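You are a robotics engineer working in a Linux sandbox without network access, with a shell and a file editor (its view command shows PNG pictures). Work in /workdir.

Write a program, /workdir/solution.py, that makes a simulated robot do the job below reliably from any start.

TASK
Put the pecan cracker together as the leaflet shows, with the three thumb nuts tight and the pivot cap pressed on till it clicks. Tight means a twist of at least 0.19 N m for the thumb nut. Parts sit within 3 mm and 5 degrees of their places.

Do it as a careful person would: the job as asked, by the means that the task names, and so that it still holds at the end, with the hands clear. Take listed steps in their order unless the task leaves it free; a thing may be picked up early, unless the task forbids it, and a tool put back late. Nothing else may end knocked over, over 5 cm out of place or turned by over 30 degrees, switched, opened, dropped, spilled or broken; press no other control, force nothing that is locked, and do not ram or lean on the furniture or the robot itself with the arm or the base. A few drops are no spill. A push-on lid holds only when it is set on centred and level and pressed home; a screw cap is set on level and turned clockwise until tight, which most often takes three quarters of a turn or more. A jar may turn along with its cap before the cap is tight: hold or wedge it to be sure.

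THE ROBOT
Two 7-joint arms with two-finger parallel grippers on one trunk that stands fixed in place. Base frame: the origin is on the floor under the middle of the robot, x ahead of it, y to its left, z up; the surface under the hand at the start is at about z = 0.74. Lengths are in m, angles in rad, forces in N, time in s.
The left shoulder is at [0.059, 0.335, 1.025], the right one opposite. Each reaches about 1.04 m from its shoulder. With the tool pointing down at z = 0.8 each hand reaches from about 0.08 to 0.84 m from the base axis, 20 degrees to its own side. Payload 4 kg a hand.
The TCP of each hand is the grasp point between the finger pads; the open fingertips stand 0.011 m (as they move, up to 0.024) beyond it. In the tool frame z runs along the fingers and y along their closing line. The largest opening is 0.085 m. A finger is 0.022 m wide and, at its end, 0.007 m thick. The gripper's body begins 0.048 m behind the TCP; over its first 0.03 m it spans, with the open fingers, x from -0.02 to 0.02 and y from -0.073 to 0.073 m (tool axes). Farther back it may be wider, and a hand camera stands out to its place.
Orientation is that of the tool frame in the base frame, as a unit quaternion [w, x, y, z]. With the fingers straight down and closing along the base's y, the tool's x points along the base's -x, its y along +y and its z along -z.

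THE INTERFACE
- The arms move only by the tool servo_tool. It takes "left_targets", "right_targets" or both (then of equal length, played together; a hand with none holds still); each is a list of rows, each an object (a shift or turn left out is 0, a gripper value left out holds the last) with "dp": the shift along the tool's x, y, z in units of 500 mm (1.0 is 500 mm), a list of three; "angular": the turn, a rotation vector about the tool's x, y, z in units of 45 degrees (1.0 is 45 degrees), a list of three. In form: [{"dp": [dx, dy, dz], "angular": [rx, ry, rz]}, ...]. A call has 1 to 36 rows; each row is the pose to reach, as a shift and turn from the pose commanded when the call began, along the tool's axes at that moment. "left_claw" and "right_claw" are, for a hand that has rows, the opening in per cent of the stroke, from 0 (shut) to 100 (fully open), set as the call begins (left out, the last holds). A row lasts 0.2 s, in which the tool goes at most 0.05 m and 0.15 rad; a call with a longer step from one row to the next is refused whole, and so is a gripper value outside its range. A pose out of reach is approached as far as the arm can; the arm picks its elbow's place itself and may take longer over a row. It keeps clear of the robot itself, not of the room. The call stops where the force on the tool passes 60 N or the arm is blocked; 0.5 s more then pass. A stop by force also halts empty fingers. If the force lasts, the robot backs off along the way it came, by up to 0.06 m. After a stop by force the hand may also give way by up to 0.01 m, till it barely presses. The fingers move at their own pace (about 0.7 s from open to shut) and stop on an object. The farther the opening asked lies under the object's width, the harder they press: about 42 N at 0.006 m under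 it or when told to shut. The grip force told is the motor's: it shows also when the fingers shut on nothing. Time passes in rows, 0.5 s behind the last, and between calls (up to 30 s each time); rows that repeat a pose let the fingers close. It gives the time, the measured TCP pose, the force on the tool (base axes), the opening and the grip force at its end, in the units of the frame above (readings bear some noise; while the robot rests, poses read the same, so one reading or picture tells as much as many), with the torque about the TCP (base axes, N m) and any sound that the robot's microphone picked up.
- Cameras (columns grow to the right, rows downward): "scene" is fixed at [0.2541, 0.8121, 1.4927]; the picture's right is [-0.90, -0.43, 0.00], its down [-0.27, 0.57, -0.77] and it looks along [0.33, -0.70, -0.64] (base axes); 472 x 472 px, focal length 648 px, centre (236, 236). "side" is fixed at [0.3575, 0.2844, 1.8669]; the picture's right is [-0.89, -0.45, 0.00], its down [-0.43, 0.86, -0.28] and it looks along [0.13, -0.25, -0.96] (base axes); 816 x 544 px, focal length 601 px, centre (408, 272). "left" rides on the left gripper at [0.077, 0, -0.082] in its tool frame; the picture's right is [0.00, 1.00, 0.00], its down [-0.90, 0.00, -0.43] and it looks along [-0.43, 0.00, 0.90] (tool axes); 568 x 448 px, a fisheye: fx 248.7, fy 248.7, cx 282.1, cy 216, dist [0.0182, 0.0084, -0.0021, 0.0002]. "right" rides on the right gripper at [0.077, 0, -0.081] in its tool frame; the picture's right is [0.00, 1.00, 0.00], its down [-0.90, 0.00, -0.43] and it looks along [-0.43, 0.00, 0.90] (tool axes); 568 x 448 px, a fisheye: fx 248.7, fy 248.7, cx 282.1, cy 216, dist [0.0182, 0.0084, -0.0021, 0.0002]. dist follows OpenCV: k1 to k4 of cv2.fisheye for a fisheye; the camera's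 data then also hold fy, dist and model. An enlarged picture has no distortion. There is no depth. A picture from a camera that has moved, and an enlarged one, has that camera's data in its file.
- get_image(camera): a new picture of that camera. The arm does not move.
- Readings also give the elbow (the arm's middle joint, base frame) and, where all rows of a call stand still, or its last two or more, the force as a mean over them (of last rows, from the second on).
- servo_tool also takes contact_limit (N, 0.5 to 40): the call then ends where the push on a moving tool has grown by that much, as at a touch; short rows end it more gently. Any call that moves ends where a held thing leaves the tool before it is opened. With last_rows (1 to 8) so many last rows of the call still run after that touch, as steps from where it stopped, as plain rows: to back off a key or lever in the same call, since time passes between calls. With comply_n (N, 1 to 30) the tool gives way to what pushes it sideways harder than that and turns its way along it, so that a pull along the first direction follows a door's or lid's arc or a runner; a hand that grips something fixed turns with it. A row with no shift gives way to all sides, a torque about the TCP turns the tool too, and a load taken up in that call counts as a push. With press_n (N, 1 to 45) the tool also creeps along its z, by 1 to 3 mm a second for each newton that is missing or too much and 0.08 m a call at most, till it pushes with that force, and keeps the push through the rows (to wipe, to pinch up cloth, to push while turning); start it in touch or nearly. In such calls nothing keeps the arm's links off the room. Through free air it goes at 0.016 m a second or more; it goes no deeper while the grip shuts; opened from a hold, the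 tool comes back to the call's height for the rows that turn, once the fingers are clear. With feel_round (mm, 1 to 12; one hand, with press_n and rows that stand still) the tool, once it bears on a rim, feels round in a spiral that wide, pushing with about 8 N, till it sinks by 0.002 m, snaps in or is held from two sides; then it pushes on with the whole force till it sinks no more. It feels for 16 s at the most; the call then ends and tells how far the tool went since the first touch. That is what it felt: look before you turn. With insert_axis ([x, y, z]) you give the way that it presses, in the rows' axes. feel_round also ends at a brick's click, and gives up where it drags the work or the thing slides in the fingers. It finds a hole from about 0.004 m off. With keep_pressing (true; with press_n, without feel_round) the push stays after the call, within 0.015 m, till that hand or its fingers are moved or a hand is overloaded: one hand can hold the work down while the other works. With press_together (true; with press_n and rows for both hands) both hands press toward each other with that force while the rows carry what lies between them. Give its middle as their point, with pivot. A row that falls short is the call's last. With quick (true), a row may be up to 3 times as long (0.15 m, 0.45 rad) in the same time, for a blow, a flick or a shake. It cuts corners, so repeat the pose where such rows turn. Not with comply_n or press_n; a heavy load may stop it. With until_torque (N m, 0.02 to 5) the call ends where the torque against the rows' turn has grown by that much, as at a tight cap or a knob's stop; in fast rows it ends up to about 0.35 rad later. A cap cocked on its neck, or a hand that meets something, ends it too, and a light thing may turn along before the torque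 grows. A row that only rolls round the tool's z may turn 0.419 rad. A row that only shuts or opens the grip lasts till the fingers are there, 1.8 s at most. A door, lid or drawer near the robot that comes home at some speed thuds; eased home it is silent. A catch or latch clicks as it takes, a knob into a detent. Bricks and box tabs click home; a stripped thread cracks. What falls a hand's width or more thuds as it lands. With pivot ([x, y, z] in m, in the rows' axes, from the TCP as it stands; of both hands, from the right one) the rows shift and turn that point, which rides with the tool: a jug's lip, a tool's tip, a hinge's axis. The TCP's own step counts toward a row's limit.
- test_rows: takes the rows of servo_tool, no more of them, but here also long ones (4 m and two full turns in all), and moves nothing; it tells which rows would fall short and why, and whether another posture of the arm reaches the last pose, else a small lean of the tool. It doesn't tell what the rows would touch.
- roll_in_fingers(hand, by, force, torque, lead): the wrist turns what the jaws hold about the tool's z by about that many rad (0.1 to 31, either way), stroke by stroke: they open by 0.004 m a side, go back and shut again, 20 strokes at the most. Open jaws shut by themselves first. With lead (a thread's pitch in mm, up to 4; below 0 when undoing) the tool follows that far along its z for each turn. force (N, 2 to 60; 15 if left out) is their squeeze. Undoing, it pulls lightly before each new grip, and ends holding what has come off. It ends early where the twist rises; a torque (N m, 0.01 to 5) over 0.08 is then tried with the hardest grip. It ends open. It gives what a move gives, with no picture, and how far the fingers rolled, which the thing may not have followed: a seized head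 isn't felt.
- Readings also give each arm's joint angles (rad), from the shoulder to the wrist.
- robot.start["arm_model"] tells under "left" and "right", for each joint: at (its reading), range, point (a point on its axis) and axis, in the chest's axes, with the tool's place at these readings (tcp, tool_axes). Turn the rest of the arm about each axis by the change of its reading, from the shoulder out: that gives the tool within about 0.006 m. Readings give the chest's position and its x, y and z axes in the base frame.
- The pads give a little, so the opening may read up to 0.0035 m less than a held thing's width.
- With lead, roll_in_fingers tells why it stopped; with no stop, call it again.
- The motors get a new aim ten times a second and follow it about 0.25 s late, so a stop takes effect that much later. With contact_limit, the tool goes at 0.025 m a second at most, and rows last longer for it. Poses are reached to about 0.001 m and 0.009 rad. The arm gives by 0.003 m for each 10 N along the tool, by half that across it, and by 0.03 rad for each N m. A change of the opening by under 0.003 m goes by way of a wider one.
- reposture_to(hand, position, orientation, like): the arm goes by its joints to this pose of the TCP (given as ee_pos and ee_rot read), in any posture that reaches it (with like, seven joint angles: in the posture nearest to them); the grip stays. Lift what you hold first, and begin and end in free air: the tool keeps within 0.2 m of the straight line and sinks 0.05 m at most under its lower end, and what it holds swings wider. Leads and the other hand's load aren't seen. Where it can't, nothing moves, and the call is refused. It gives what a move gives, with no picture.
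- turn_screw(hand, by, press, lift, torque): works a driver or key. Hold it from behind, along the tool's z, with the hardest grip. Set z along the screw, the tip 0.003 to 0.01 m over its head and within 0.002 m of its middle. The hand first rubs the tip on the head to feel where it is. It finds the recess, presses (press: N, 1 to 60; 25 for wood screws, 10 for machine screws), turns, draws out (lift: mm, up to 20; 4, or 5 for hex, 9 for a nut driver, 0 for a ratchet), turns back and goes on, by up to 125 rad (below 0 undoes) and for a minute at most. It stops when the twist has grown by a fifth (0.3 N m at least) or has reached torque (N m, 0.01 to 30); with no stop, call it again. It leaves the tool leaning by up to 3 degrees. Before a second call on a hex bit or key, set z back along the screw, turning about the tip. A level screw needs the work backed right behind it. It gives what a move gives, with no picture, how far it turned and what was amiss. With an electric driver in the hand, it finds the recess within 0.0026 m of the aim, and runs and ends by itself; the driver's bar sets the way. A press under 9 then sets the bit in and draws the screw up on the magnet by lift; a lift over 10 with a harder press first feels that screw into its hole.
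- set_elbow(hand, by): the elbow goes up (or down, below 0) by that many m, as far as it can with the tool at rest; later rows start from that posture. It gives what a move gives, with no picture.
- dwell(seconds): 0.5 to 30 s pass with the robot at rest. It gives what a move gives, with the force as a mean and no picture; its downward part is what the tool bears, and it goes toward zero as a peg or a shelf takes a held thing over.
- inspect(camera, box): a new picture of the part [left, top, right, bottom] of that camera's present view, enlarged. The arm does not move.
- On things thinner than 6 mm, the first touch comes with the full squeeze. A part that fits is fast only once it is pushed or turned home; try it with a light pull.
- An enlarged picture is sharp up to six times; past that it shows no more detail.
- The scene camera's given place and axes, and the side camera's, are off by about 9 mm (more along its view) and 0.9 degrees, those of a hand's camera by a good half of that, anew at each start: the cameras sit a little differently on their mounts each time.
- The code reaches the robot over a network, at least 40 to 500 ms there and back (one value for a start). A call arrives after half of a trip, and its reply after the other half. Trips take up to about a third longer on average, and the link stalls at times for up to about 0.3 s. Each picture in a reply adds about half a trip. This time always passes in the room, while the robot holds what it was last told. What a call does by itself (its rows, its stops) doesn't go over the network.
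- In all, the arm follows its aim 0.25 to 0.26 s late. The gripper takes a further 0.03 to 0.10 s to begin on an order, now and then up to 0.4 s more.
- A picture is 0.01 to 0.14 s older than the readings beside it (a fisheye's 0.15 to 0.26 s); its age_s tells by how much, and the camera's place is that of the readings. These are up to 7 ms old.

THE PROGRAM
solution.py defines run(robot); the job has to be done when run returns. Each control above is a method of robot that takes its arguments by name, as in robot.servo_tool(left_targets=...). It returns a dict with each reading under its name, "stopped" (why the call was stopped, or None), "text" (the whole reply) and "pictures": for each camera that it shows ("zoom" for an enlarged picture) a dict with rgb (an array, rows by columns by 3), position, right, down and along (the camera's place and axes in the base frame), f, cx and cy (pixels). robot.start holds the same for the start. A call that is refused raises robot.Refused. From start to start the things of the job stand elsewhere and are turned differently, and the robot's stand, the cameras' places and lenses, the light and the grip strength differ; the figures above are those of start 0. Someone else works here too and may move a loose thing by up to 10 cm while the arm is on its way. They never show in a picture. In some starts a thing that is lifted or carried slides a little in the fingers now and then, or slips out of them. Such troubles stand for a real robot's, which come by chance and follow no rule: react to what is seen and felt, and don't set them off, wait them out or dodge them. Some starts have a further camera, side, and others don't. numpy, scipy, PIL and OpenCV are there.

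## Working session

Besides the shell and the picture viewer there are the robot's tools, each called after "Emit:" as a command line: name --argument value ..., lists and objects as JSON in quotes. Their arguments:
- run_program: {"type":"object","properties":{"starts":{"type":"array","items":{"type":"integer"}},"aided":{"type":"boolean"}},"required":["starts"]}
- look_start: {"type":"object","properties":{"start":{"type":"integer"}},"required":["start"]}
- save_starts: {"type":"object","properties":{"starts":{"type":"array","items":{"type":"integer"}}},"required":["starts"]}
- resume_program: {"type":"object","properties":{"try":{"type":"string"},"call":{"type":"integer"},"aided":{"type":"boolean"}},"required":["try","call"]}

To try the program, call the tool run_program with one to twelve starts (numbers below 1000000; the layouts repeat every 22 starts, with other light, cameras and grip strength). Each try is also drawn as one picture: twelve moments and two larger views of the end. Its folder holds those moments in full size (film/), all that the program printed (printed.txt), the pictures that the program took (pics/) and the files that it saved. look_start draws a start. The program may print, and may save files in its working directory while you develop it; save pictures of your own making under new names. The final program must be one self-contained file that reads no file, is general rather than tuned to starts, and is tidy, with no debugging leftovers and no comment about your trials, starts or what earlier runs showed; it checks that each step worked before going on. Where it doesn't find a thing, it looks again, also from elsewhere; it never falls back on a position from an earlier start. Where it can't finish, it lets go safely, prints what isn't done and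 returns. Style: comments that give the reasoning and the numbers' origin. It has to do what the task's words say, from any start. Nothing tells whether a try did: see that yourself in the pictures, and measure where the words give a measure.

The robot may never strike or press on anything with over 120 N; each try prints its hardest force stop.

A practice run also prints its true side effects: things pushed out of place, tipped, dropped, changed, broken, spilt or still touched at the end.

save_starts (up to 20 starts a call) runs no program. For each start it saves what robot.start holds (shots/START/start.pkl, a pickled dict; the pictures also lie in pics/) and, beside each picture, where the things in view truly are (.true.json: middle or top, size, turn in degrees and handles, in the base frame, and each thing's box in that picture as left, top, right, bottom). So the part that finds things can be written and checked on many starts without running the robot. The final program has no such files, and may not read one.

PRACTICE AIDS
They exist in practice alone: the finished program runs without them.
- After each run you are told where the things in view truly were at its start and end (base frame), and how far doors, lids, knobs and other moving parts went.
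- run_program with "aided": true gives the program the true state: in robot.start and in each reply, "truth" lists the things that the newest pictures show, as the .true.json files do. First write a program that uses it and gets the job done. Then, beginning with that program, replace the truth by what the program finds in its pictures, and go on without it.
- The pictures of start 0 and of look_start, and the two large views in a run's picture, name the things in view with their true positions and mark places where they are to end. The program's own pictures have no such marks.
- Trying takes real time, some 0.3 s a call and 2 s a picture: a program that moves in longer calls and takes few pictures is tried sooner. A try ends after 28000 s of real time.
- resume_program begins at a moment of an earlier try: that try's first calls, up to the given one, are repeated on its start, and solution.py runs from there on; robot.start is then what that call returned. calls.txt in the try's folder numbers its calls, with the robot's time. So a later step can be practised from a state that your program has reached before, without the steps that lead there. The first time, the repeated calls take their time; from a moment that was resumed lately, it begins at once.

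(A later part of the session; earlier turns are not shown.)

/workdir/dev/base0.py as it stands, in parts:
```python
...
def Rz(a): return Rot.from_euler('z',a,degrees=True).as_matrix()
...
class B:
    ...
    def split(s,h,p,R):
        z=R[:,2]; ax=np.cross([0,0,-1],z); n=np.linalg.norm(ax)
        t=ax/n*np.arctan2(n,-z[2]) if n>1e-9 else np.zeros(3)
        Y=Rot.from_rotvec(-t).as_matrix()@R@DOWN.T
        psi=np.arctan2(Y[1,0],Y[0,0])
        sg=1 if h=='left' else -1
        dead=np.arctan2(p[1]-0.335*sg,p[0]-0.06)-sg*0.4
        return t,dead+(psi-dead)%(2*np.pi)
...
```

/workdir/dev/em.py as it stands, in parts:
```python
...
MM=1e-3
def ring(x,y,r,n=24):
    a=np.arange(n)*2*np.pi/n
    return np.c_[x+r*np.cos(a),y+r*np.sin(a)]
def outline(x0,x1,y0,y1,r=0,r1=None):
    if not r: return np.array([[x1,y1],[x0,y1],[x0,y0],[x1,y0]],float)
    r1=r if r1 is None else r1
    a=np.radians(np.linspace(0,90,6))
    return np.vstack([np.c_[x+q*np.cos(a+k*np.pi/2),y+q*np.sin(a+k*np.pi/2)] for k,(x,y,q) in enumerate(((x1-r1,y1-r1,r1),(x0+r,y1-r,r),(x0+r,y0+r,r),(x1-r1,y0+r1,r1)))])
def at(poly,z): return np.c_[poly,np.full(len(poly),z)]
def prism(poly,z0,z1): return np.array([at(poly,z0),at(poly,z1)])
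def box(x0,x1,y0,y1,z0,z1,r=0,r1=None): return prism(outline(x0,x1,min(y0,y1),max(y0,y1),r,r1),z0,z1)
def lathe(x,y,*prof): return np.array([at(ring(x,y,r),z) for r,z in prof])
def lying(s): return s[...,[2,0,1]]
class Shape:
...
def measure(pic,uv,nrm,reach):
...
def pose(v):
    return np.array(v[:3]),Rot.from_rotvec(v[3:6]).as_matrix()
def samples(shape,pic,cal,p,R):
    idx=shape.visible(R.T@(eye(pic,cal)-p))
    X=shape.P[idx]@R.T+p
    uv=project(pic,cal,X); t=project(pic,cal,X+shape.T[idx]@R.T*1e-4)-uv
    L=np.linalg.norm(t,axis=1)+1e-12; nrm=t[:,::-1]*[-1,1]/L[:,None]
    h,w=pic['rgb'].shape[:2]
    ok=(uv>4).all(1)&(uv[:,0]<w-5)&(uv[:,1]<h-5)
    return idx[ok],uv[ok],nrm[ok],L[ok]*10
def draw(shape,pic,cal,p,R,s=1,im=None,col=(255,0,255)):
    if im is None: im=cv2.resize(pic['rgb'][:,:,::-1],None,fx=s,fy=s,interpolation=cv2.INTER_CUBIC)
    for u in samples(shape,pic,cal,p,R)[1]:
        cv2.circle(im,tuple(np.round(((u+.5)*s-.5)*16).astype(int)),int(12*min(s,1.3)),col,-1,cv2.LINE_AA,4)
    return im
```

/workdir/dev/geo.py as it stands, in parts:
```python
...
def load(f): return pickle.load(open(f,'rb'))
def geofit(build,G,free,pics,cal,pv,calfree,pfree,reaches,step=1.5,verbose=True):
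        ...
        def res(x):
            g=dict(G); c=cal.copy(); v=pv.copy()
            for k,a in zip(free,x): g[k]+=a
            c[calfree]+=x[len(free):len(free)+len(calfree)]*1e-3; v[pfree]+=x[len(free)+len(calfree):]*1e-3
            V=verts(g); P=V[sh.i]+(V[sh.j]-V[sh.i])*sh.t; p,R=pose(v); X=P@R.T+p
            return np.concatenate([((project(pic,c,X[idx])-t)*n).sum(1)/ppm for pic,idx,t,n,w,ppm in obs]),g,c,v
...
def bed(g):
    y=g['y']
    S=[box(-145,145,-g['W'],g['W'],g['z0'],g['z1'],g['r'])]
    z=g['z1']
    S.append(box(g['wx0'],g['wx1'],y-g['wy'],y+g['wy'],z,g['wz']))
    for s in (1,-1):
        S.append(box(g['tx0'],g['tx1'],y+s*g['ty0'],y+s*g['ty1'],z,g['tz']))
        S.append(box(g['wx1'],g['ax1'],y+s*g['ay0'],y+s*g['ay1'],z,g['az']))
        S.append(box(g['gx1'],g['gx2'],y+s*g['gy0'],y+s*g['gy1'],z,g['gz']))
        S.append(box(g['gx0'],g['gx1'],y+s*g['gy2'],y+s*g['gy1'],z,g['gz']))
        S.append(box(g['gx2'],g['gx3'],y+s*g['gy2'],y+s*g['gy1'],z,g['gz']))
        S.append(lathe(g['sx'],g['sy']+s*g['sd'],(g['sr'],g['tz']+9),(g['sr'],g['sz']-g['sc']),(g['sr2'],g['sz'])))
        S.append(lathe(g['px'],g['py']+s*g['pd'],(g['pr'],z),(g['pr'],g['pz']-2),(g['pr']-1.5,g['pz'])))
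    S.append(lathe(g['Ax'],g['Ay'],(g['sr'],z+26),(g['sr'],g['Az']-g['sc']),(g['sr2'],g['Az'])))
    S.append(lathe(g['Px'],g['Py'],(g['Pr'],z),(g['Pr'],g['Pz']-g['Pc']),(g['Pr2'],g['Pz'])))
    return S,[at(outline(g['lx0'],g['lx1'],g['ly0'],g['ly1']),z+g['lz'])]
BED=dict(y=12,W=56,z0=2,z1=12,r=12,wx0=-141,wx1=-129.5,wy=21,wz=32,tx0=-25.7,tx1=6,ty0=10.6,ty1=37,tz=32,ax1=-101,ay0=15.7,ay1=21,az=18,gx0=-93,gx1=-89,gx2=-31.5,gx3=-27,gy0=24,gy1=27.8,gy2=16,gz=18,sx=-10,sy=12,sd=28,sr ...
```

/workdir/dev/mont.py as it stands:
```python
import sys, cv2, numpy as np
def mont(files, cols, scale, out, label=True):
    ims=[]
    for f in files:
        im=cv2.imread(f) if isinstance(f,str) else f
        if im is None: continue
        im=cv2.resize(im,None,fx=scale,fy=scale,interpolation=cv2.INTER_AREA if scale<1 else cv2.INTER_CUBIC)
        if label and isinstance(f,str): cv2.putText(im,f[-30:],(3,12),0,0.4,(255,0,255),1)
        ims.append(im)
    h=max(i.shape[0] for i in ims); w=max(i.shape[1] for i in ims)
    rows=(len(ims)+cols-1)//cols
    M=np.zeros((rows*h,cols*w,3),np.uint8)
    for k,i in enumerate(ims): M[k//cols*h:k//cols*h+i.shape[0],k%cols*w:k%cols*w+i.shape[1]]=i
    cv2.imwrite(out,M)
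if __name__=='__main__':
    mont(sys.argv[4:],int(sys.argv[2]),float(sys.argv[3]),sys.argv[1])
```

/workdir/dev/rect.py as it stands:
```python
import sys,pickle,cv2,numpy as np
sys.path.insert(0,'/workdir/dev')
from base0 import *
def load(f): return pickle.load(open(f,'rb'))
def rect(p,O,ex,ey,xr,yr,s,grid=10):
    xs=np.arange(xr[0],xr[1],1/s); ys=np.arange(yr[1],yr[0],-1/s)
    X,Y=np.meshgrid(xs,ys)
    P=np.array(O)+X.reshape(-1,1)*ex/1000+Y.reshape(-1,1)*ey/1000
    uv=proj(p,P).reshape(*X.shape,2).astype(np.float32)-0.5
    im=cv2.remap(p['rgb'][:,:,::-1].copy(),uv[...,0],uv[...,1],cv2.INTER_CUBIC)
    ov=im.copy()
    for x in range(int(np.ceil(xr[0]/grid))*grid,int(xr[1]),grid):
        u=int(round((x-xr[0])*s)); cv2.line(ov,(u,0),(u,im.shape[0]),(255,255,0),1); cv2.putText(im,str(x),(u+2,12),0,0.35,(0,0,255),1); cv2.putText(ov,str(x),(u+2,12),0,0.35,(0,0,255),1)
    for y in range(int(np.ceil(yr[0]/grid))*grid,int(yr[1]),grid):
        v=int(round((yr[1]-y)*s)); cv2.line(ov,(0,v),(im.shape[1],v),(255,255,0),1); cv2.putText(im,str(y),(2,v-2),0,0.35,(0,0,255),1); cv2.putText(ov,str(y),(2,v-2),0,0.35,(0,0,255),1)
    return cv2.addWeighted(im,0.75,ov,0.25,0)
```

View /workdir/out/m1.png

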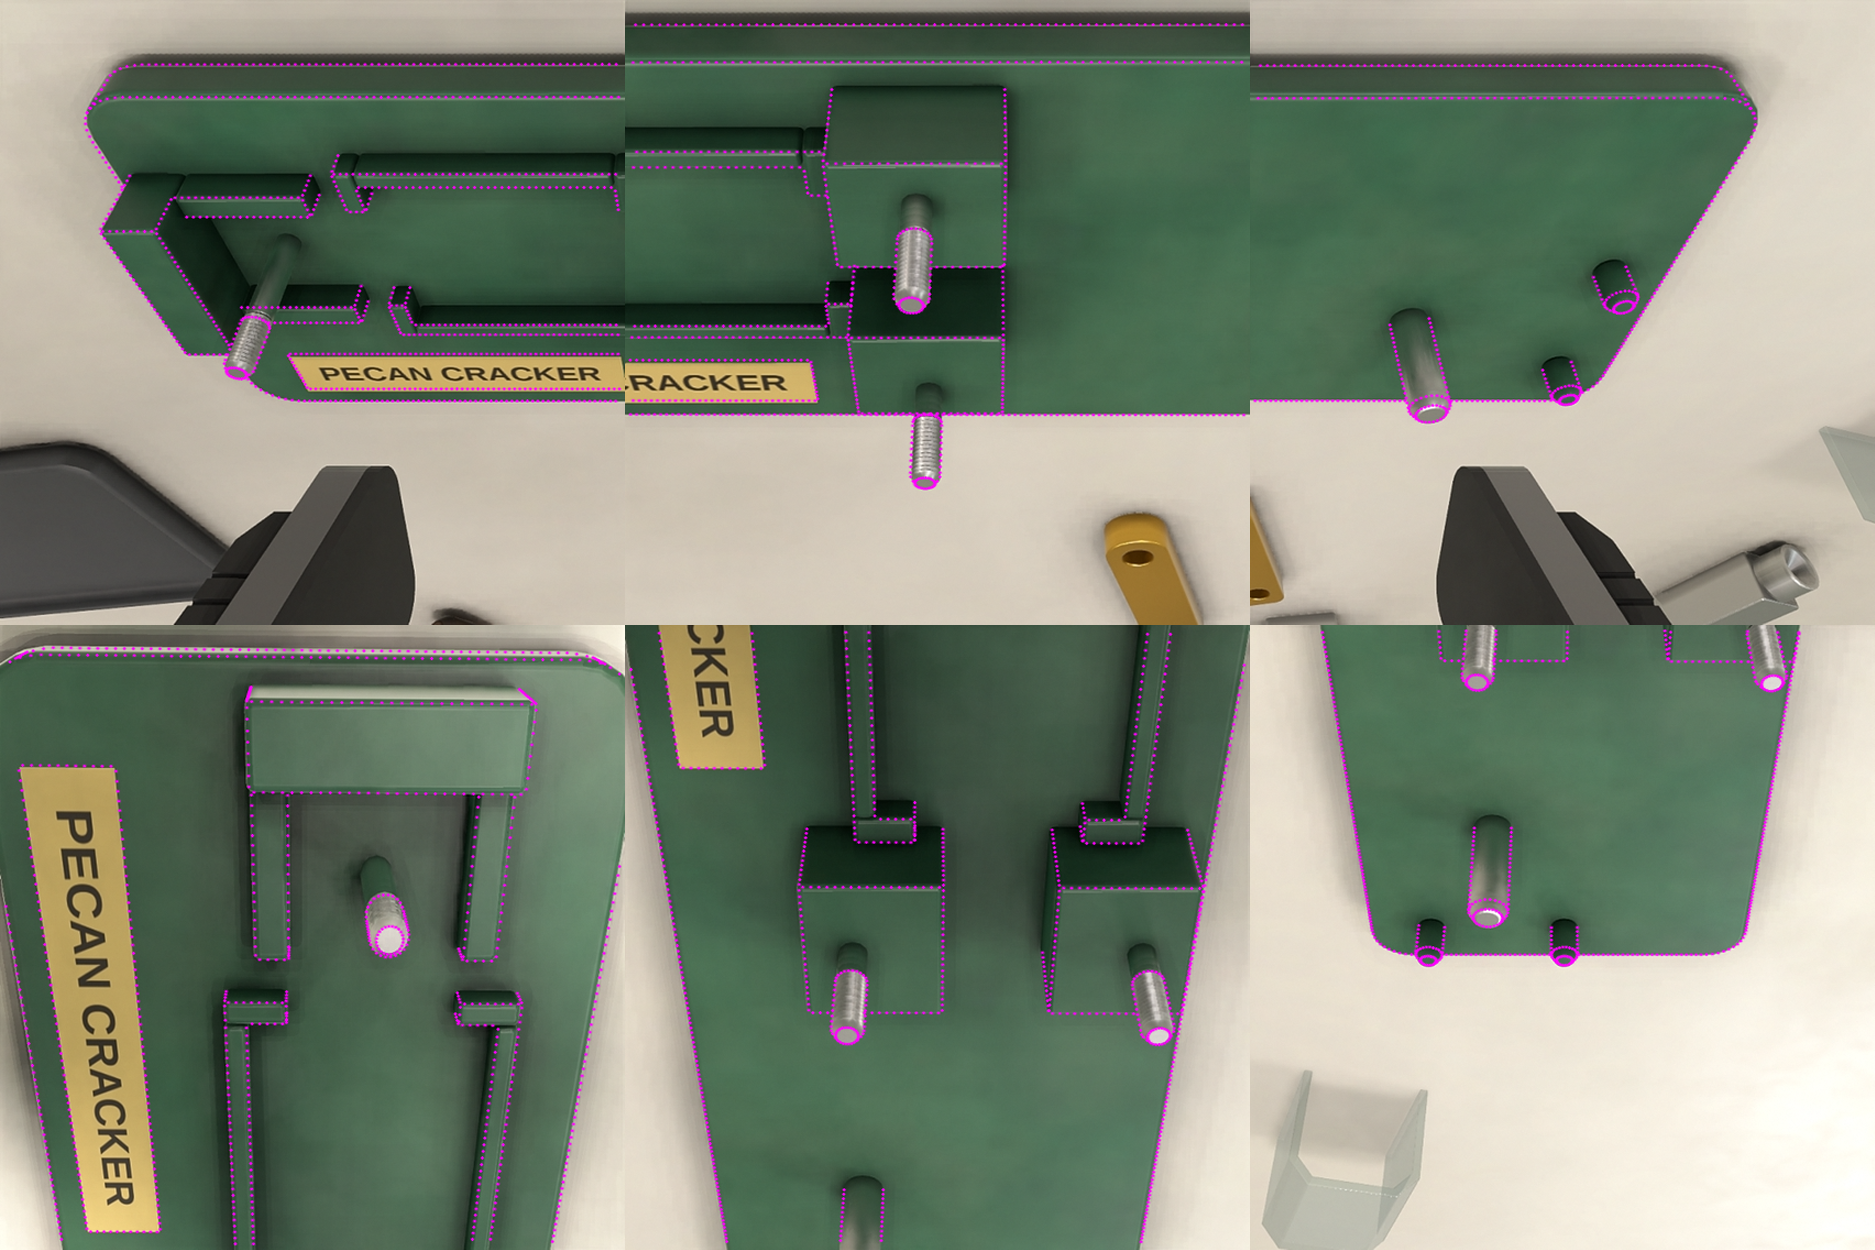

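```bash
cd /workdir; python3 - <<'E'
import sys; sys.path.insert(0,'dev')
from geo import *
pics=[load(f) for f in sorted(glob.glob('runs/007_start21/bed*.pkl'))]
G,cal,pv=load('out/bed2.pkl')
def clean(g):
    z=g['z1']; S=[]
    for s in (1,-1):
        S.append(lathe(g['sx'],g['sy']+s*g['sd'],(g['sr'],44),(g['sr'],g['sz']-g['sc']),(g['sr2'],g['sz'])))
    S.append(lathe(g['Ax'],g['Ay'],(g['sr'],40),(g['sr'],g['Az']-g['sc']),(g['sr2'],g['Az'])))
    S.append(lathe(g['Px'],g['Py'],(g['Pr'],34),(g['Pr'],g['Pz']-g['Pc']),(g['Pr2'],g['Pz'])))
    return S,[at(outline(g['lx0'],g['lx1'],g['ly0'],g['ly1']),g['lz'])]
G['lz']=14.2
G['sy']=12;G['Ay']=12;G['sx']=-10; 
free='sd sr sz sc sr2 Ax Az Px Py Pr Pz Pc Pr2 lx0 lx1 ly0 ly1 lz'.split()
for cf in ([0,1,2,3,4,5,6],[0,1,2,3,4,5]):
    cal[6]=0
    G2,cal2,pv2=geofit(clean,G,free,pics,cal,pv,cf,[0,1,5],[1,0.8,0.6,0.5,0.4],step=0.7)
sh=Shape(*clean(G2),step=0.7); p,R=pose(pv2)
for k,pic in enumerate(pics):
    idx,uv,nrm,L=samples(sh,pic,cal2,p,R)
    if len(idx)<30: continue
    ppm=pic['f']/np.linalg.norm(p-pic['position'])*MM
    d,g=measure(pic,uv,nrm,max(2,0.8*ppm)); w=np.clip(g/0.05,0,1)**2*sh.w[idx]
    x=np.zeros(2)
    for i in range(5):
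        ww=w/(1+((d-nrm@x)/0.5)**2); x=np.linalg.solve(nrm.T@(nrm*ww[:,None]),nrm.T@(ww*d))
    print(k,np.round(x/ppm,2),round(ppm,1),end=' | ')
pickle.dump((G2,cal2,pv2),open('out/bed3.pkl','wb'))
E
```

```text
reach 1 med 0.114 cal [  1.15   3.71 -23.52  -5.84  -1.64  -0.21   0.17] pose [449.58  37.41 740.  ] [ 0.    0.   78.91]
reach 0.8 med 0.104 cal [  1.16   3.82 -26.11  -5.66  -1.58  -0.34  -0.03] pose [449.44  37.34 740.  ] [ 0.    0.   78.92]
reach 0.6 med 0.099 cal [  1.16   3.85 -26.7   -5.58  -1.59  -0.2   -0.27] pose [449.41  37.32 740.  ] [ 0.    0.   78.91]
reach 0.5 med 0.098 cal [  1.16   3.86 -26.9   -5.56  -1.59  -0.21  -0.32] pose [449.4   37.32 740.  ] [ 0.    0.   78.91]
reach 0.4 med 0.098 cal [  1.16   3.86 -27.    -5.56  -1.59  -0.2   -0.33] pose [449.4   37.31 740.  ] [ 0.    0.   78.91]
{'y': 12.09, 'W': 55.59, 'z0': 2.87, 'z1': 13.68, 'r': 11.61, 'wx0': -141.06, 'wx1': -129.12, 'wy': 21.82, 'wz': 31.48, 'tx0': -25.42, 'tx1': 6.21, 'ty0': 10.86, 'ty1': 37.88, 'tz': 33.92, 'ax1': -100.54, 'ay0': 15.89, 'ay1': 21.89, 'az': 21.43, 'gx0': -92.41, 'gx1': -88.39, 'gx2': -31.65, 'gx3': -26.26, 'gy0': 24.01, 'gy1': 27.97, 'gy2': 16.41, 'gz': 20.41, 'sx': -10.0, 'sy': 12.0, 'sd': 29.8, 'sr': 3.2, 'sr2': 2.16, 'sc': 1.71, 'sz': 59.91, 'px': 130.03, 'py': -18.13, 'pd': 19.6, 'pr': 3.82, 'pz': 25.75, 'Ax': -119.71, 'Ay': 12.0, 'Az': 55.01, 'Px': 90.06, 'Py': -19.91, 'Pr': 5.35, 'Pr2': 3.94, 'Pc': 2.31, 'Pz': 44.59, 'lx0': -137.02, 'lx1': -40.78, 'ly0': -53.12, 'ly1': -35.67, 'lz': 13.77}
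reach 1 med 0.114 cal [  1.15   3.71 -23.48  -5.83  -1.64  -0.22   0.  ] pose [449.58  37.41 740.  ] [ 0.    0.   78.91]
reach 0.8 med 0.103 cal [  1.16   3.82 -26.17  -5.66  -1.58  -0.34   0.  ] pose [449.44  37.34 740.  ] [ 0.    0.   78.92]
reach 0.6 med 0.099 cal [  1.17   3.85 -26.78  -5.59  -1.6   -0.19   0.  ] pose [449.41  37.32 740.  ] [ 0.    0.   78.91]
reach 0.5 med 0.098 cal [  1.17   3.86 -26.99  -5.58  -1.6   -0.18   0.  ] pose [449.4   37.32 740.  ] [ 0.    0.   78.91]
reach 0.4 med 0.098 cal [  1.17   3.86 -27.06  -5.57  -1.61  -0.17   0.  ] pose [449.4   37.31 740.  ] [ 0.    0.   78.91]
{'y': 12.09, 'W': 55.59, 'z0': 2.87, 'z1': 13.68, 'r': 11.61, 'wx0': -141.06, 'wx1': -129.12, 'wy': 21.82, 'wz': 31.48, 'tx0': -25.42, 'tx1': 6.21, 'ty0': 10.86, 'ty1': 37.88, 'tz': 33.92, 'ax1': -100.54, 'ay0': 15.89, 'ay1': 21.89, 'az': 21.43, 'gx0': -92.41, 'gx1': -88.39, 'gx2': -31.65, 'gx3': -26.26, 'gy0': 24.01, 'gy1': 27.97, 'gy2': 16.41, 'gz': 20.41, 'sx': -10.0, 'sy': 12.0, 'sd': 29.79, 'sr': 3.2, 'sr2': 2.16, 'sc': 1.71, 'sz': 59.91, 'px': 130.03, 'py': -18.13, 'pd': 19.6, 'pr': 3.82, 'pz': 25.75, 'Ax': -119.7, 'Ay': 12.0, 'Az': 55.0, 'Px': 90.05, 'Py': -19.91, 'Pr': 5.35, 'Pr2': 3.94, 'Pc': 2.31, 'Pz': 44.59, 'lx0': -137.01, 'lx1': -40.78, 'ly0': -53.11, 'ly1': -35.67, 'lz': 13.77}
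0 [0.07 0.08] 1.5 | 1 [0.01 0.04] 3.6 | 2 [ 0.01 -0.03] 4.2 | 3 [0.15 0.  ] 3.6 | 4 [ 0.14 -0.19] 1.5 | 5 [0.11 0.05] 3.7 | 6 [ 0.08 -0.01] 4.3 | 7 [0.06 0.11] 3.7 | 8 [0.06 0.18] 1.5 | 9 [-0.06 -0.02] 3.6 | 10 [0.01 0.01] 4.3 | 11 [0.01 0.03] 4.0 | 12 [ 0.1  -0.08] 1.5 | 13 [ 0.02 -0.18] 3.5 | 14 [ 0.07 -0.24] 4.2 | 15 [0.   0.02] 3.7 | 16 [-0.04  0.23] 1.5 | 17 [-0.09 -0.01] 3.7 | 18 [-0.14 -0.02] 4.3 | 19 [-0.12 -0.  ] 4.1 | 20 [ 0.14 -0.1 ] 1.5 | 21 [ 0.01 -0.19] 3.5 | 22 [ 0.14 -0.32] 4.3 | 23 [ 0.1  -0.16] 3.9 | 24 [0.08 0.06] 1.5 | 25 [-0.04  0.01] 3.6 | 26 [-0.02 -0.02] 4.2 | 27 [-0.03 -0.01] 3.6 | 28 [0.08 0.07] 1.5 | 29 [-0.09  0.  ] 3.7 | 30 [-0.05  0.03] 4.3 | 31 [0.09 0.02] 3.7 | 32 [-0.04 -0.2 ] 1.5 | 33 [ 0.01 -0.12] 3.9 | 34 [ 0.04 -0.15] 4.2 | 35 [ 0.14 -0.04] 3.5 | 36 [-0.04  0.11] 1.5 | 37 [-0.1  0.1] 4.0 | 38 [-0.08  0.15] 4.2 | 39 [-0.14 -0.15] 3.6 | 
```

```bash
cd /workdir; python3 - <<'E'
s=open('dev/geo.py').read()
s=s.replace("S=[box(-145,145,-g['W'],g['W'],g['z0'],g['z1'],g['r'])]","S=[np.array([at(outline(g['L0']+c,g['L1']-c,-g['W']+c,g['W']-c,g['r']-c),zz) for c,zz in ((g['c0'],g['z0']),(0,g['z0']+g['c0']),(0,g['z1']-g['c1']),(g['c1'],g['z1']))])]")
s=s.replace("BED=dict(","BED=dict(L0=-145,L1=145,c0=1,c1=1,")
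open('dev/geo.py','w').write(s)
E
python3 - <<'E'
import sys; sys.path.insert(0,'dev')
from geo import *
pics=[load(f) for f in sorted(glob.glob('runs/007_start21/bed*.pkl'))]
G,cal,pv=load('out/bed2.pkl')
G.update(L0=-145,L1=145,c0=1.,c1=1.,W=56,z0=2,Ax=-113,sx=-10,sy=12,Ay=12,sd=28,Px=84,Py=-18,lx0=-129.3,lx1=-38.9,ly0=-49.1,ly1=-32.8,z1=14,px=129)
cal=np.array([1.1,3.7,-10.5,-5.6,-1.6,-0.2,0])*1e-3
free=[k for k in G if k not in('Ax','sx','sy','Ay','sd','Px','Py')]
G,cal,pv=geofit(bed,G,free,pics,cal,pv,[0,1,2,3,4,5],[0,1,5],[1.2,1,0.8,0.6,.5,.5],step=2)
pickle.dump((G,cal,pv),open('out/bed4.pkl','wb'))
E
python3 - <<'E'
import sys; sys.path.insert(0,'dev')
from rect import *
import geo
G,cal,pv=geo.load('out/bed4.pkl')
def corr(p,cal):
    p=dict(p); A=np.array([p['right'],p['down'],p['along']]); p['position']=p['position']+cal[:3]@A
    A=Rot.from_rotvec(cal[3:6]).as_matrix().T@A; p['right'],p['down'],p['along']=A; return p
ims=[]
for n,c,yaw,z,xr in (('anv00',(0.711,0.075),-89,26,(-30,30)),('ram00',(0.697,0.241),-37,20,(-50,50)),('kee00',(0.784,0.229),-27+90,10,(-45,45)),('bar00',(0.621,0.062),-174,10,(-45,45)),('gua00',(0.578,0.286),-120,40,(-40,40)),('nut00',(0.697,-0.007),0,15,(-20,20))):
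    p=corr(load(f'runs/007_start21/{n}.pkl'),cal); R=Rz(yaw)
    ims.append(rect(p,[*c,0.74+z/1000],R[:,0],R[:,1],xr,(-28,28),6))
p=load('runs/007_start21/lev03.pkl'); R=Rz(-164)
ims.append(rect(p,[0.728,-0.129,0.76],R[:,0],R[:,1],(-100,100),(-40,40),6))
W=1500
rows=[np.hstack(ims[:3]),np.hstack(ims[3:6]),ims[6]]
cv2.imwrite('out/m1.png',np.vstack([np.pad(r,((0,0),(0,W-r.shape[1]),(0,0))) for r in rows]))
E
```

```text
reach 1.2 med 0.157 cal [  1.01   3.55 -10.45  -6.17  -1.27  -0.63   0.  ] pose [450.24  37.86 740.  ] [ 0.    0.   78.95]
reach 1 med 0.128 cal [  0.98   3.71 -10.46  -5.53  -1.13  -0.94   0.  ] pose [450.25  37.88 740.  ] [ 0.    0.   78.96]
reach 0.8 med 0.126 cal [  0.91   3.74 -10.49  -5.44  -0.87  -1.34   0.  ] pose [450.25  37.88 740.  ] [ 0.    0.   78.98]
reach 0.6 med 0.125 cal [  0.89   3.73 -10.5   -5.48  -0.76  -1.48   0.  ] pose [450.24  37.87 740.  ] [ 0.    0.   78.99]
reach 0.5 med 0.123 cal [  0.88   3.73 -10.5   -5.47  -0.74  -1.52   0.  ] pose [450.24  37.88 740.  ] [ 0.    0.   78.99]
reach 0.5 med 0.123 cal [  0.89   3.73 -10.5   -5.47  -0.74  -1.51   0.  ] pose [450.24  37.87 740.  ] [ 0.    0.   78.99]
{'y': 12.02, 'W': 55.72, 'z0': 2.4, 'z1': 12.42, 'r': 11.78, 'wx0': -140.87, 'wx1': -129.1, 'wy': 21.74, 'wz': 31.18, 'tx0': -25.65, 'tx1': 5.78, 'ty0': 10.78, 'ty1': 37.65, 'tz': 33.92, 'ax1': -100.41, 'ay0': 15.78, 'ay1': 21.75, 'az': 21.42, 'gx0': -92.24, 'gx1': -88.26, 'gx2': -31.84, 'gx3': -26.55, 'gy0': 23.82, 'gy1': 27.82, 'gy2': 16.31, 'gz': 20.51, 'sx': -10.0, 'sy': 12.0, 'sd': 28.0, 'sr': 3.0, 'sr2': 2.02, 'sc': 1.55, 'sz': 57.65, 'px': 128.87, 'py': -17.96, 'pd': 19.48, 'pr': 3.72, 'pz': 25.42, 'Ax': -113.0, 'Ay': 12.0, 'Az': 53.04, 'Px': 84.0, 'Py': -18.0, 'Pr': 4.98, 'Pr2': 3.71, 'Pc': 2.05, 'Pz': 43.32, 'lx0': -129.25,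 'lx1': -38.85, 'ly0': -49.22, 'ly1': -32.84, 'lz': 1.91, 'L0': -144.85, 'L1': 144.72, 'c0': 1.4, 'c1': 0.01}
```

View /workdir/out/m1.png

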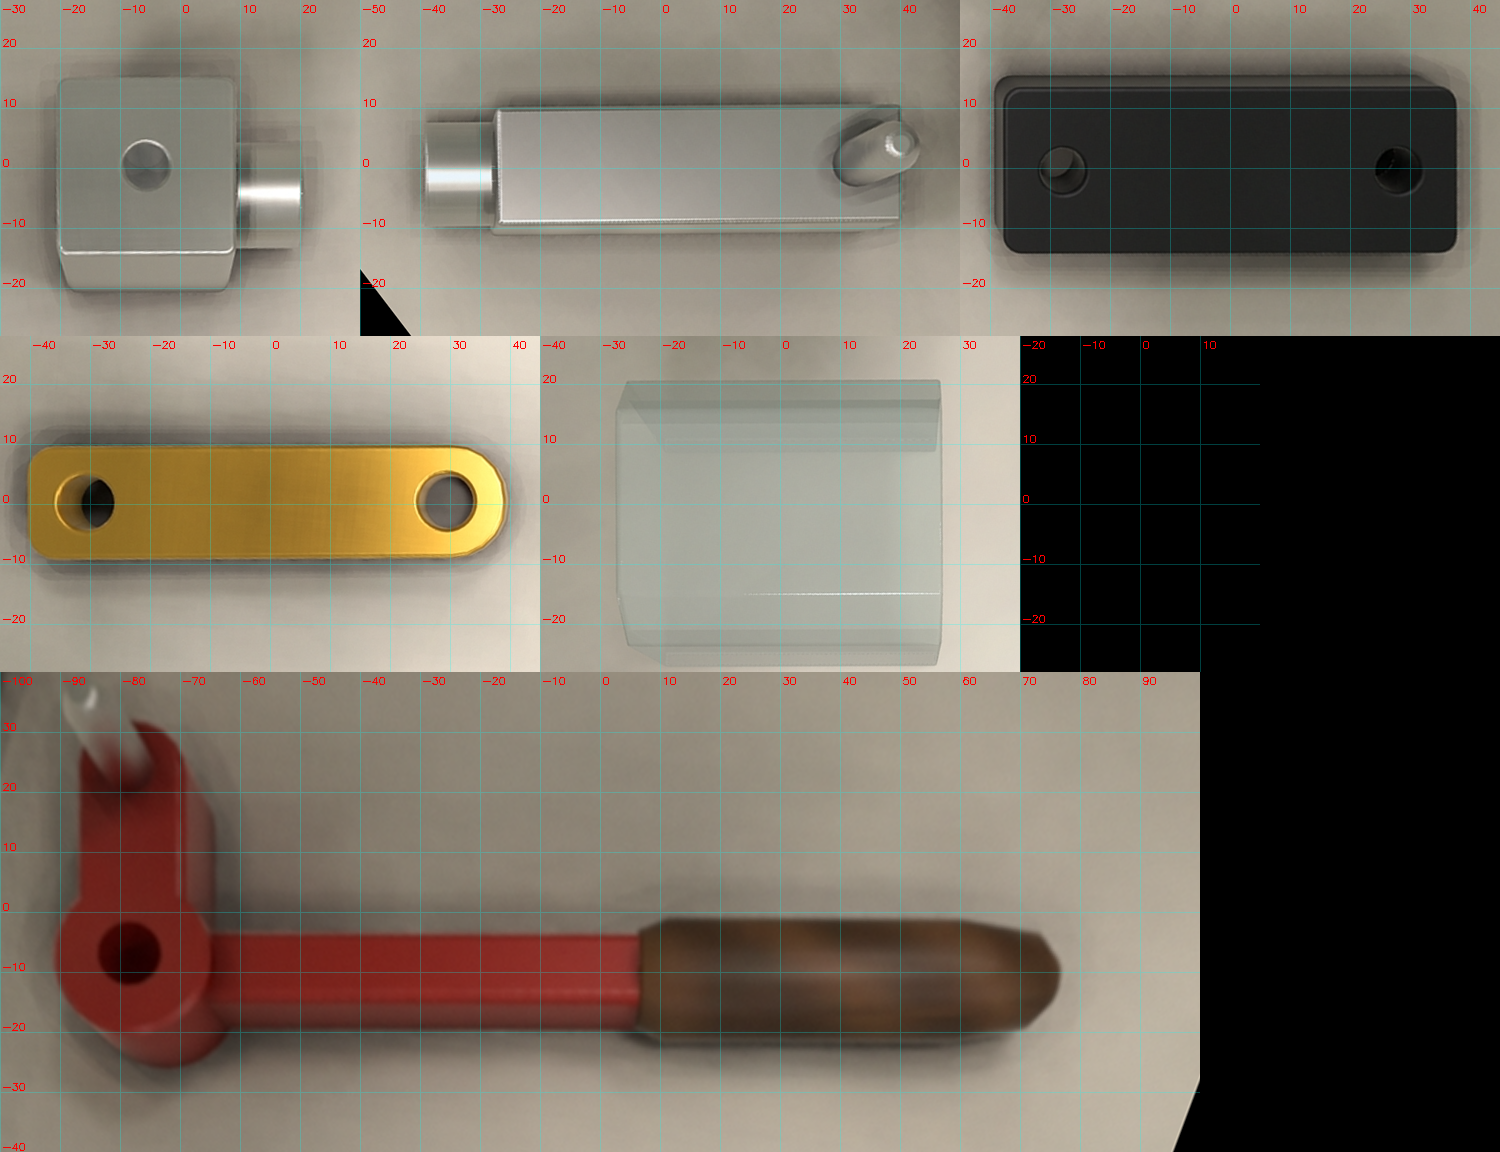

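```bash
cd /workdir; cat >> dev/geo.py <<'E'
def anvil(g): return [box(-g['a'],g['a'],-g['b'],g['b'],g['z0'],g['h'],g['r']),lying(lathe(0,g['nz'],(g['nr'],g['a']),(g['nr'],g['nx'])))],[at(ring(0,0,g['hr']),g['h'])]
ANV=dict(a=15,b=15,z0=0,h=26,r=2,nz=13,nr=8.5,nx=27,hr=4)
def ram(g): return [box(g['x0'],g['x1'],-g['b'],g['b'],g['z0'],g['h']),lying(lathe(0,g['nz'],(g['nr'],g['nx']),(g['nr'],g['x0']))),lathe(0,0,(g['pr'],g['h']),(g['pr'],g['pz']-g['pc']),(g['pr2'],g['pz']))],[]
RAM=dict(x0=-60,x1=8,b=10,z0=0,h=20,nz=11,nr=8.5,nx=-72,pr=4,pr2=2,pc=3,pz=40)
def kee(g): return [box(-g['a'],g['a'],-g['b'],g['b'],g['z0'],g['h'],g['r'])],[at(ring(s*g['d'],0,g['hr']),g['h']) for s in (1,-1)]
KEE=dict(a=38,b=14,z0=0,h=10,r=3,d=28,hr=4)
def bar(g): return [box(g['x0'],g['x1'],-g['b'],g['b'],g['z0'],g['h'],g['r'],g['b']-.01)],[at(ring(s*g['d'],0,g[k]),g['h']) for s,k in ((1,'hr1'),(-1,'hr0'))]
BAR=dict(x0=-39.5,x1=39.5,b=9.5,z0=0,h=10,r=5,d=30,hr0=4.6,hr1=4.6)
def gua(g):
    b,t,h,s,c=g['b'],g['t'],g['h'],g['s'],g['c']
    o=[(b,g['z0']),(b,s),(c,h),(-c,h),(-b,s),(-b,g['z0'])]; i=[(b-t,g['z0']),(b-t,s-t/2),(c-t/2,h-t),(-c+t/2,h-t),(-b+t,s-t/2),(-b+t,g['z0'])]
    return [lying(prism(np.array([o[k],o[k+1],i[k+1],i[k]]),-g['a'],g['a'])) for k in range(5)],[]
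def gua2(g):
    b,t,h,s,c=g['b'],g['t'],g['h'],g['s'],g['c']
    return [lying(prism(np.array([(b,g['z0']),(b,s),(c,h),(-c,h),(-b,s),(-b,g['z0'])]),-g['a'],g['a']))],[]
GUA=dict(a=27.5,b=23,t=2.5,h=40,s=33,c=15,z0=0)
def nut(g): return [lathe(0,0,(g['r'],g['z0']),(g['r'],g['h']))],[at(ring(0,0,g['hr']),g['h'])]
NUT=dict(r=12.7,z0=4,h=15,hr=3.2)
def cap(g): return [lathe(0,0,(g['r'],g['z0']),(g['r'],g['s']),(g['r2'],g['h']))],[]
CAP=dict(r=10,z0=0,s=12,h=16,r2=8)
def lev(g): return [lathe(0,0,(g['R'],g['z0']),(g['R'],g['h'])),
   prism(outline(0,g['cy'],-g['cr'],g['cr'],0.5,g['cr']-.01)@np.array([[0,1],[-1,0.]]),g['z0'],g['h']),
   lathe(0,g['d'],(g['pr'],g['h']),(g['pr'],g['pz']-g['pc']),(g['pr2'],g['pz'])),
   box(0,g['ax'],-g['ab'],g['ab'],g['az0'],g['az1']),
   lying(lathe(0,g['hz'],(g['hr0'],g['ax']),(g['hr'],g['ax']+6),(g['hr'],g['hx1']),(g['hr1'],g['hx2']),(g['hr2'],g['hx3'])))],[at(ring(0,0,g['hole']),g['h'])]
LEV=dict(R=13,z0=0,h=20,cy=39,cr=9,d=30,pr=4,pr2=2,pc=3,pz=40,ax=85,ab=6,az0=3,az1=17,hz=10,hr0=8,hr=10,hx1=140,hr1=8,hx2=151,hr2=3,hx3=156,hole=5.5)
E
python3 - <<'E'
import sys; sys.path.insert(0,'dev')
from geo import *
_,cal,_=load('out/bed4.pkl')
ims=[]; res={}
for n,fn,G,c,yaw,off in (('anv',anvil,ANV,(0.711,0.075),-89,-6),('ram',ram,RAM,(0.697,0.241),-37,32),('kee',kee,KEE,(0.784,0.229),63,0),('bar',bar,BAR,(0.621,0.062),-174,0),('gua',gua2,GUA,(0.578,0.286),-120,0)):
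    pics=[load(f) for f in sorted(glob.glob(f'runs/007_start21/{n}0*.pkl'))]
    a=np.radians(yaw); pv=[c[0]+off*MM*np.cos(a),c[1]+off*MM*np.sin(a),0.74,0,0,a]
    print(n)
    G,_,pv=geofit(fn,G,[],pics,cal,pv,[],[0,1,5],[2,1.5],step=1,verbose=False)
    G,_,pv=geofit(fn,G,list(G),pics,cal,pv,[],[0,1,5],[2,1.5,1,.8,.6,.5],step=1,verbose=False); print(np.round(pv[:3],4),np.degrees(pv[5]))
    res[n]=(G,pv)
    sh=Shape(*fn(G))
    ims+=[draw(sh,p,cal,*pose(pv))[80:-80,60:-60] for p in pics]
mont(ims,4,0.9,'out/m1.png')
ims=[]
pics=[load(f) for f in sorted(glob.glob(f'runs/007_start21/lev0*.pkl')+glob.glob(f'runs/007_start21/hub0*.pkl'))]
a=np.radians(-164); R=Rot.from_rotvec([0,0,a]).as_matrix(); pv=np.r_[np.array([0.728,-0.129,0.74])+R@[-0.0715,-0.013,0],0,0,a]
G,calr,pv=geofit(lev,LEV,[],pics,np.zeros(7),pv,[0,1,2,3,4,5],[],[10,10,8,8,6,4,3],step=1.5)
G,calr,pv=geofit(lev,G,[k for k in G if k not in('hx3','d')],pics,calr,pv,[0,1,2,3,4,5],[0,1,5],[2,2,1.5,1,1,.8,.6],step=1.5)
sh=Shape(*lev(G)); ims+=[draw(sh,p,calr,*pose(pv)) for p in pics]
for n,fn,G,c in (('cap',cap,CAP,(0.744,-0.291)),('nutr',nut,NUT,(0.412,-0.254))):
    pics=[load(f) for f in sorted(glob.glob(f'runs/007_start21/{n}0*.pkl'))]
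    pv=[*c,0.74,0,0,0]
    G,_,pv=geofit(fn,G,list(G),pics,calr,pv,[],[0,1],[2,1.5,1,.8,.6,.5],step=1,verbose=False); print(np.round(pv[:3],4))
    sh=Shape(*fn(G)); ims+=[draw(sh,p,calr,*pose(pv)) for p in pics[:2]]
mont(ims,4,0.8,'out/m2.png')
E
```

```text
anv
{'a': 15.0, 'b': 15.0, 'z0': 0.0, 'h': 26.0, 'r': 2.0, 'nz': 13.0, 'nr': 8.5, 'nx': 27.0, 'hr': 4.0}
{'a': 14.88, 'b': 14.84, 'z0': -0.68, 'h': 25.56, 'r': 1.36, 'nz': 9.78, 'nr': 9.06, 'nx': 26.95, 'hr': 3.84}
[0.7114 0.0808 0.74  ] -88.84456441144923
ram
{'x0': -60.0, 'x1': 8.0, 'b': 10.0, 'z0': 0.0, 'h': 20.0, 'nz': 11.0, 'nr': 8.5, 'nx': -72.0, 'pr': 4.0, 'pr2': 2.0, 'pc': 3.0, 'pz': 40.0}
{'x0': -59.87, 'x1': 8.04, 'b': 9.66, 'z0': -0.98, 'h': 19.36, 'nz': 9.46, 'nr': 8.86, 'nx': -72.01, 'pr': 3.98, 'pr2': 1.84, 'pc': 3.28, 'pz': 39.89}
[0.7239 0.2222 0.74  ] -36.50878141031367
kee
{'a': 38.0, 'b': 14.0, 'z0': 0.0, 'h': 10.0, 'r': 3.0, 'd': 28.0, 'hr': 4.0}
{'a': 37.92, 'b': 13.88, 'z0': 0.2, 'h': 9.24, 'r': 2.99, 'd': 28.13, 'hr': 3.72}
[0.7846 0.2291 0.74  ] 63.10650120203068
bar
{'x0': -39.5, 'x1': 39.5, 'b': 9.5, 'z0': 0.0, 'h': 10.0, 'r': 5.0, 'd': 30.0, 'hr0': 4.6, 'hr1': 4.6}
{'x0': -39.69, 'x1': 40.11, 'b': 9.32, 'z0': 0.26, 'h': 9.39, 'r': 4.54, 'd': 30.01, 'hr0': 4.57, 'hr1': 4.65}
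[0.622  0.0617 0.74  ] -173.86539797810315
gua
{'a': 27.5, 'b': 23.0, 't': 2.5, 'h': 40.0, 's': 33.0, 'c': 15.0, 'z0': 0.0}
{'a': 27.21, 'b': 22.92, 't': 2.5, 'h': 39.72, 's': 32.68, 'c': 15.61, 'z0': 0.01}
[0.5785 0.2861 0.74  ] -119.71303301092227
reach 10 med 1.947 cal [-4.57  6.73 -7.69 39.64 -5.47  2.23  0.  ] pose [793.15 -96.8  740.  ] [   0.    0. -164.]
reach 10 med 0.857 cal [ -3.47   1.82  -2.31  26.98 -11.37  -7.21   0.  ] pose [793.15 -96.8  740.  ] [   0.    0. -164.]
reach 8 med 0.678 cal [-4.12 -0.21 -0.9  19.14 -8.6  -7.16  0.  ] pose [793.15 -96.8  740.  ] [   0.    0. -164.]
reach 8 med 0.662 cal [-4.3  -0.45 -0.71 18.21 -7.77 -6.64  0.  ] pose [793.15 -96.8  740.  ] [   0.    0. -164.]
reach 6 med 0.635 cal [-4.33 -0.46 -0.8  17.9  -7.79 -6.91  0.  ] pose [793.15 -96.8  740.  ] [   0.    0. -164.]
reach 4 med 0.584 cal [-4.54 -0.61 -0.81 17.13 -7.01 -6.74  0.  ] pose [793.15 -96.8  740.  ] [   0.    0. -164.]
reach 3 med 0.551 cal [-4.6  -0.65 -0.85 16.72 -6.83 -7.31  0.  ] pose [793.15 -96.8  740.  ] [   0.    0. -164.]
{'R': 13.0, 'z0': 0.0, 'h': 20.0, 'cy': 39.0, 'cr': 9.0, 'd': 30.0, 'pr': 4.0, 'pr2': 2.0, 'pc': 3.0, 'pz': 40.0, 'ax': 85.0, 'ab': 6.0, 'az0': 3.0, 'az1': 17.0, 'hz': 10.0, 'hr0': 8.0, 'hr': 10.0, 'hx1': 140.0, 'hr1': 8.0, 'hx2': 151.0, 'hr2': 3.0, 'hx3': 156.0, 'hole': 5.5}
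reach 2 med 0.186 cal [ -5.74  -1.37  -1.86  10.45  -0.7  -14.17   0.  ] pose [793.27 -96.26 740.  ] [   0.      0.   -163.56]
reach 2 med 0.17 cal [ -5.67  -1.53  -1.92   9.65  -1.02 -14.82   0.  ] pose [793.25 -96.22 740.  ] [   0.     0.  -163.5]
reach 1.5 med 0.165 cal [ -5.79  -1.48  -1.97   9.68  -0.49 -15.54   0.  ] pose [793.22 -96.18 740.  ] [   0.      0.   -163.45]
reach 1 med 0.157 cal [ -5.99  -1.38  -2.03   9.84   0.36 -16.46   0.  ] pose [793.18 -96.15 740.  ] [   0.      0.   -163.39]
reach 1 med 0.154 cal [ -6.14  -1.35  -2.02   9.91   1.07 -17.05   0.  ] pose [793.16 -96.11 740.  ] [   0.      0.   -163.34]
reach 0.8 med 0.151 cal [ -6.21  -1.32  -2.02   9.97   1.39 -17.45   0.  ] pose [793.13 -96.09 740.  ] [   0.      0.   -163.31]
reach 0.6 med 0.146 cal [ -6.27  -1.35  -2.     9.81   1.68 -17.81   0.  ] pose [793.11 -96.06 740.  ] [   0.      0.   -163.28]
{'R': 12.9, 'z0': 2.99, 'h': 20.67, 'cy': 38.66, 'cr': 8.78, 'd': 30.0, 'pr': 4.03, 'pr2': 2.28, 'pc': 2.97, 'pz': 41.74, 'ax': 84.2, 'ab': 5.76, 'az0': 3.4, 'az1': 16.25, 'hz': 12.8, 'hr0': 7.59, 'hr': 9.36, 'hx1': 139.67, 'hr1': 7.52, 'hx2': 152.24, 'hr2': 4.21, 'hx3': 156.0, 'hole': 4.82}
{'r': 9.88, 'z0': 2.31, 's': 12.0, 'h': 16.87, 'r2': 8.02}
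[ 0.7448 -0.2915  0.74  ]
{'r': 12.87, 'z0': 2.99, 'h': 15.93, 'hr': 2.61}
[ 0.4127 -0.2545  0.74  ]
```

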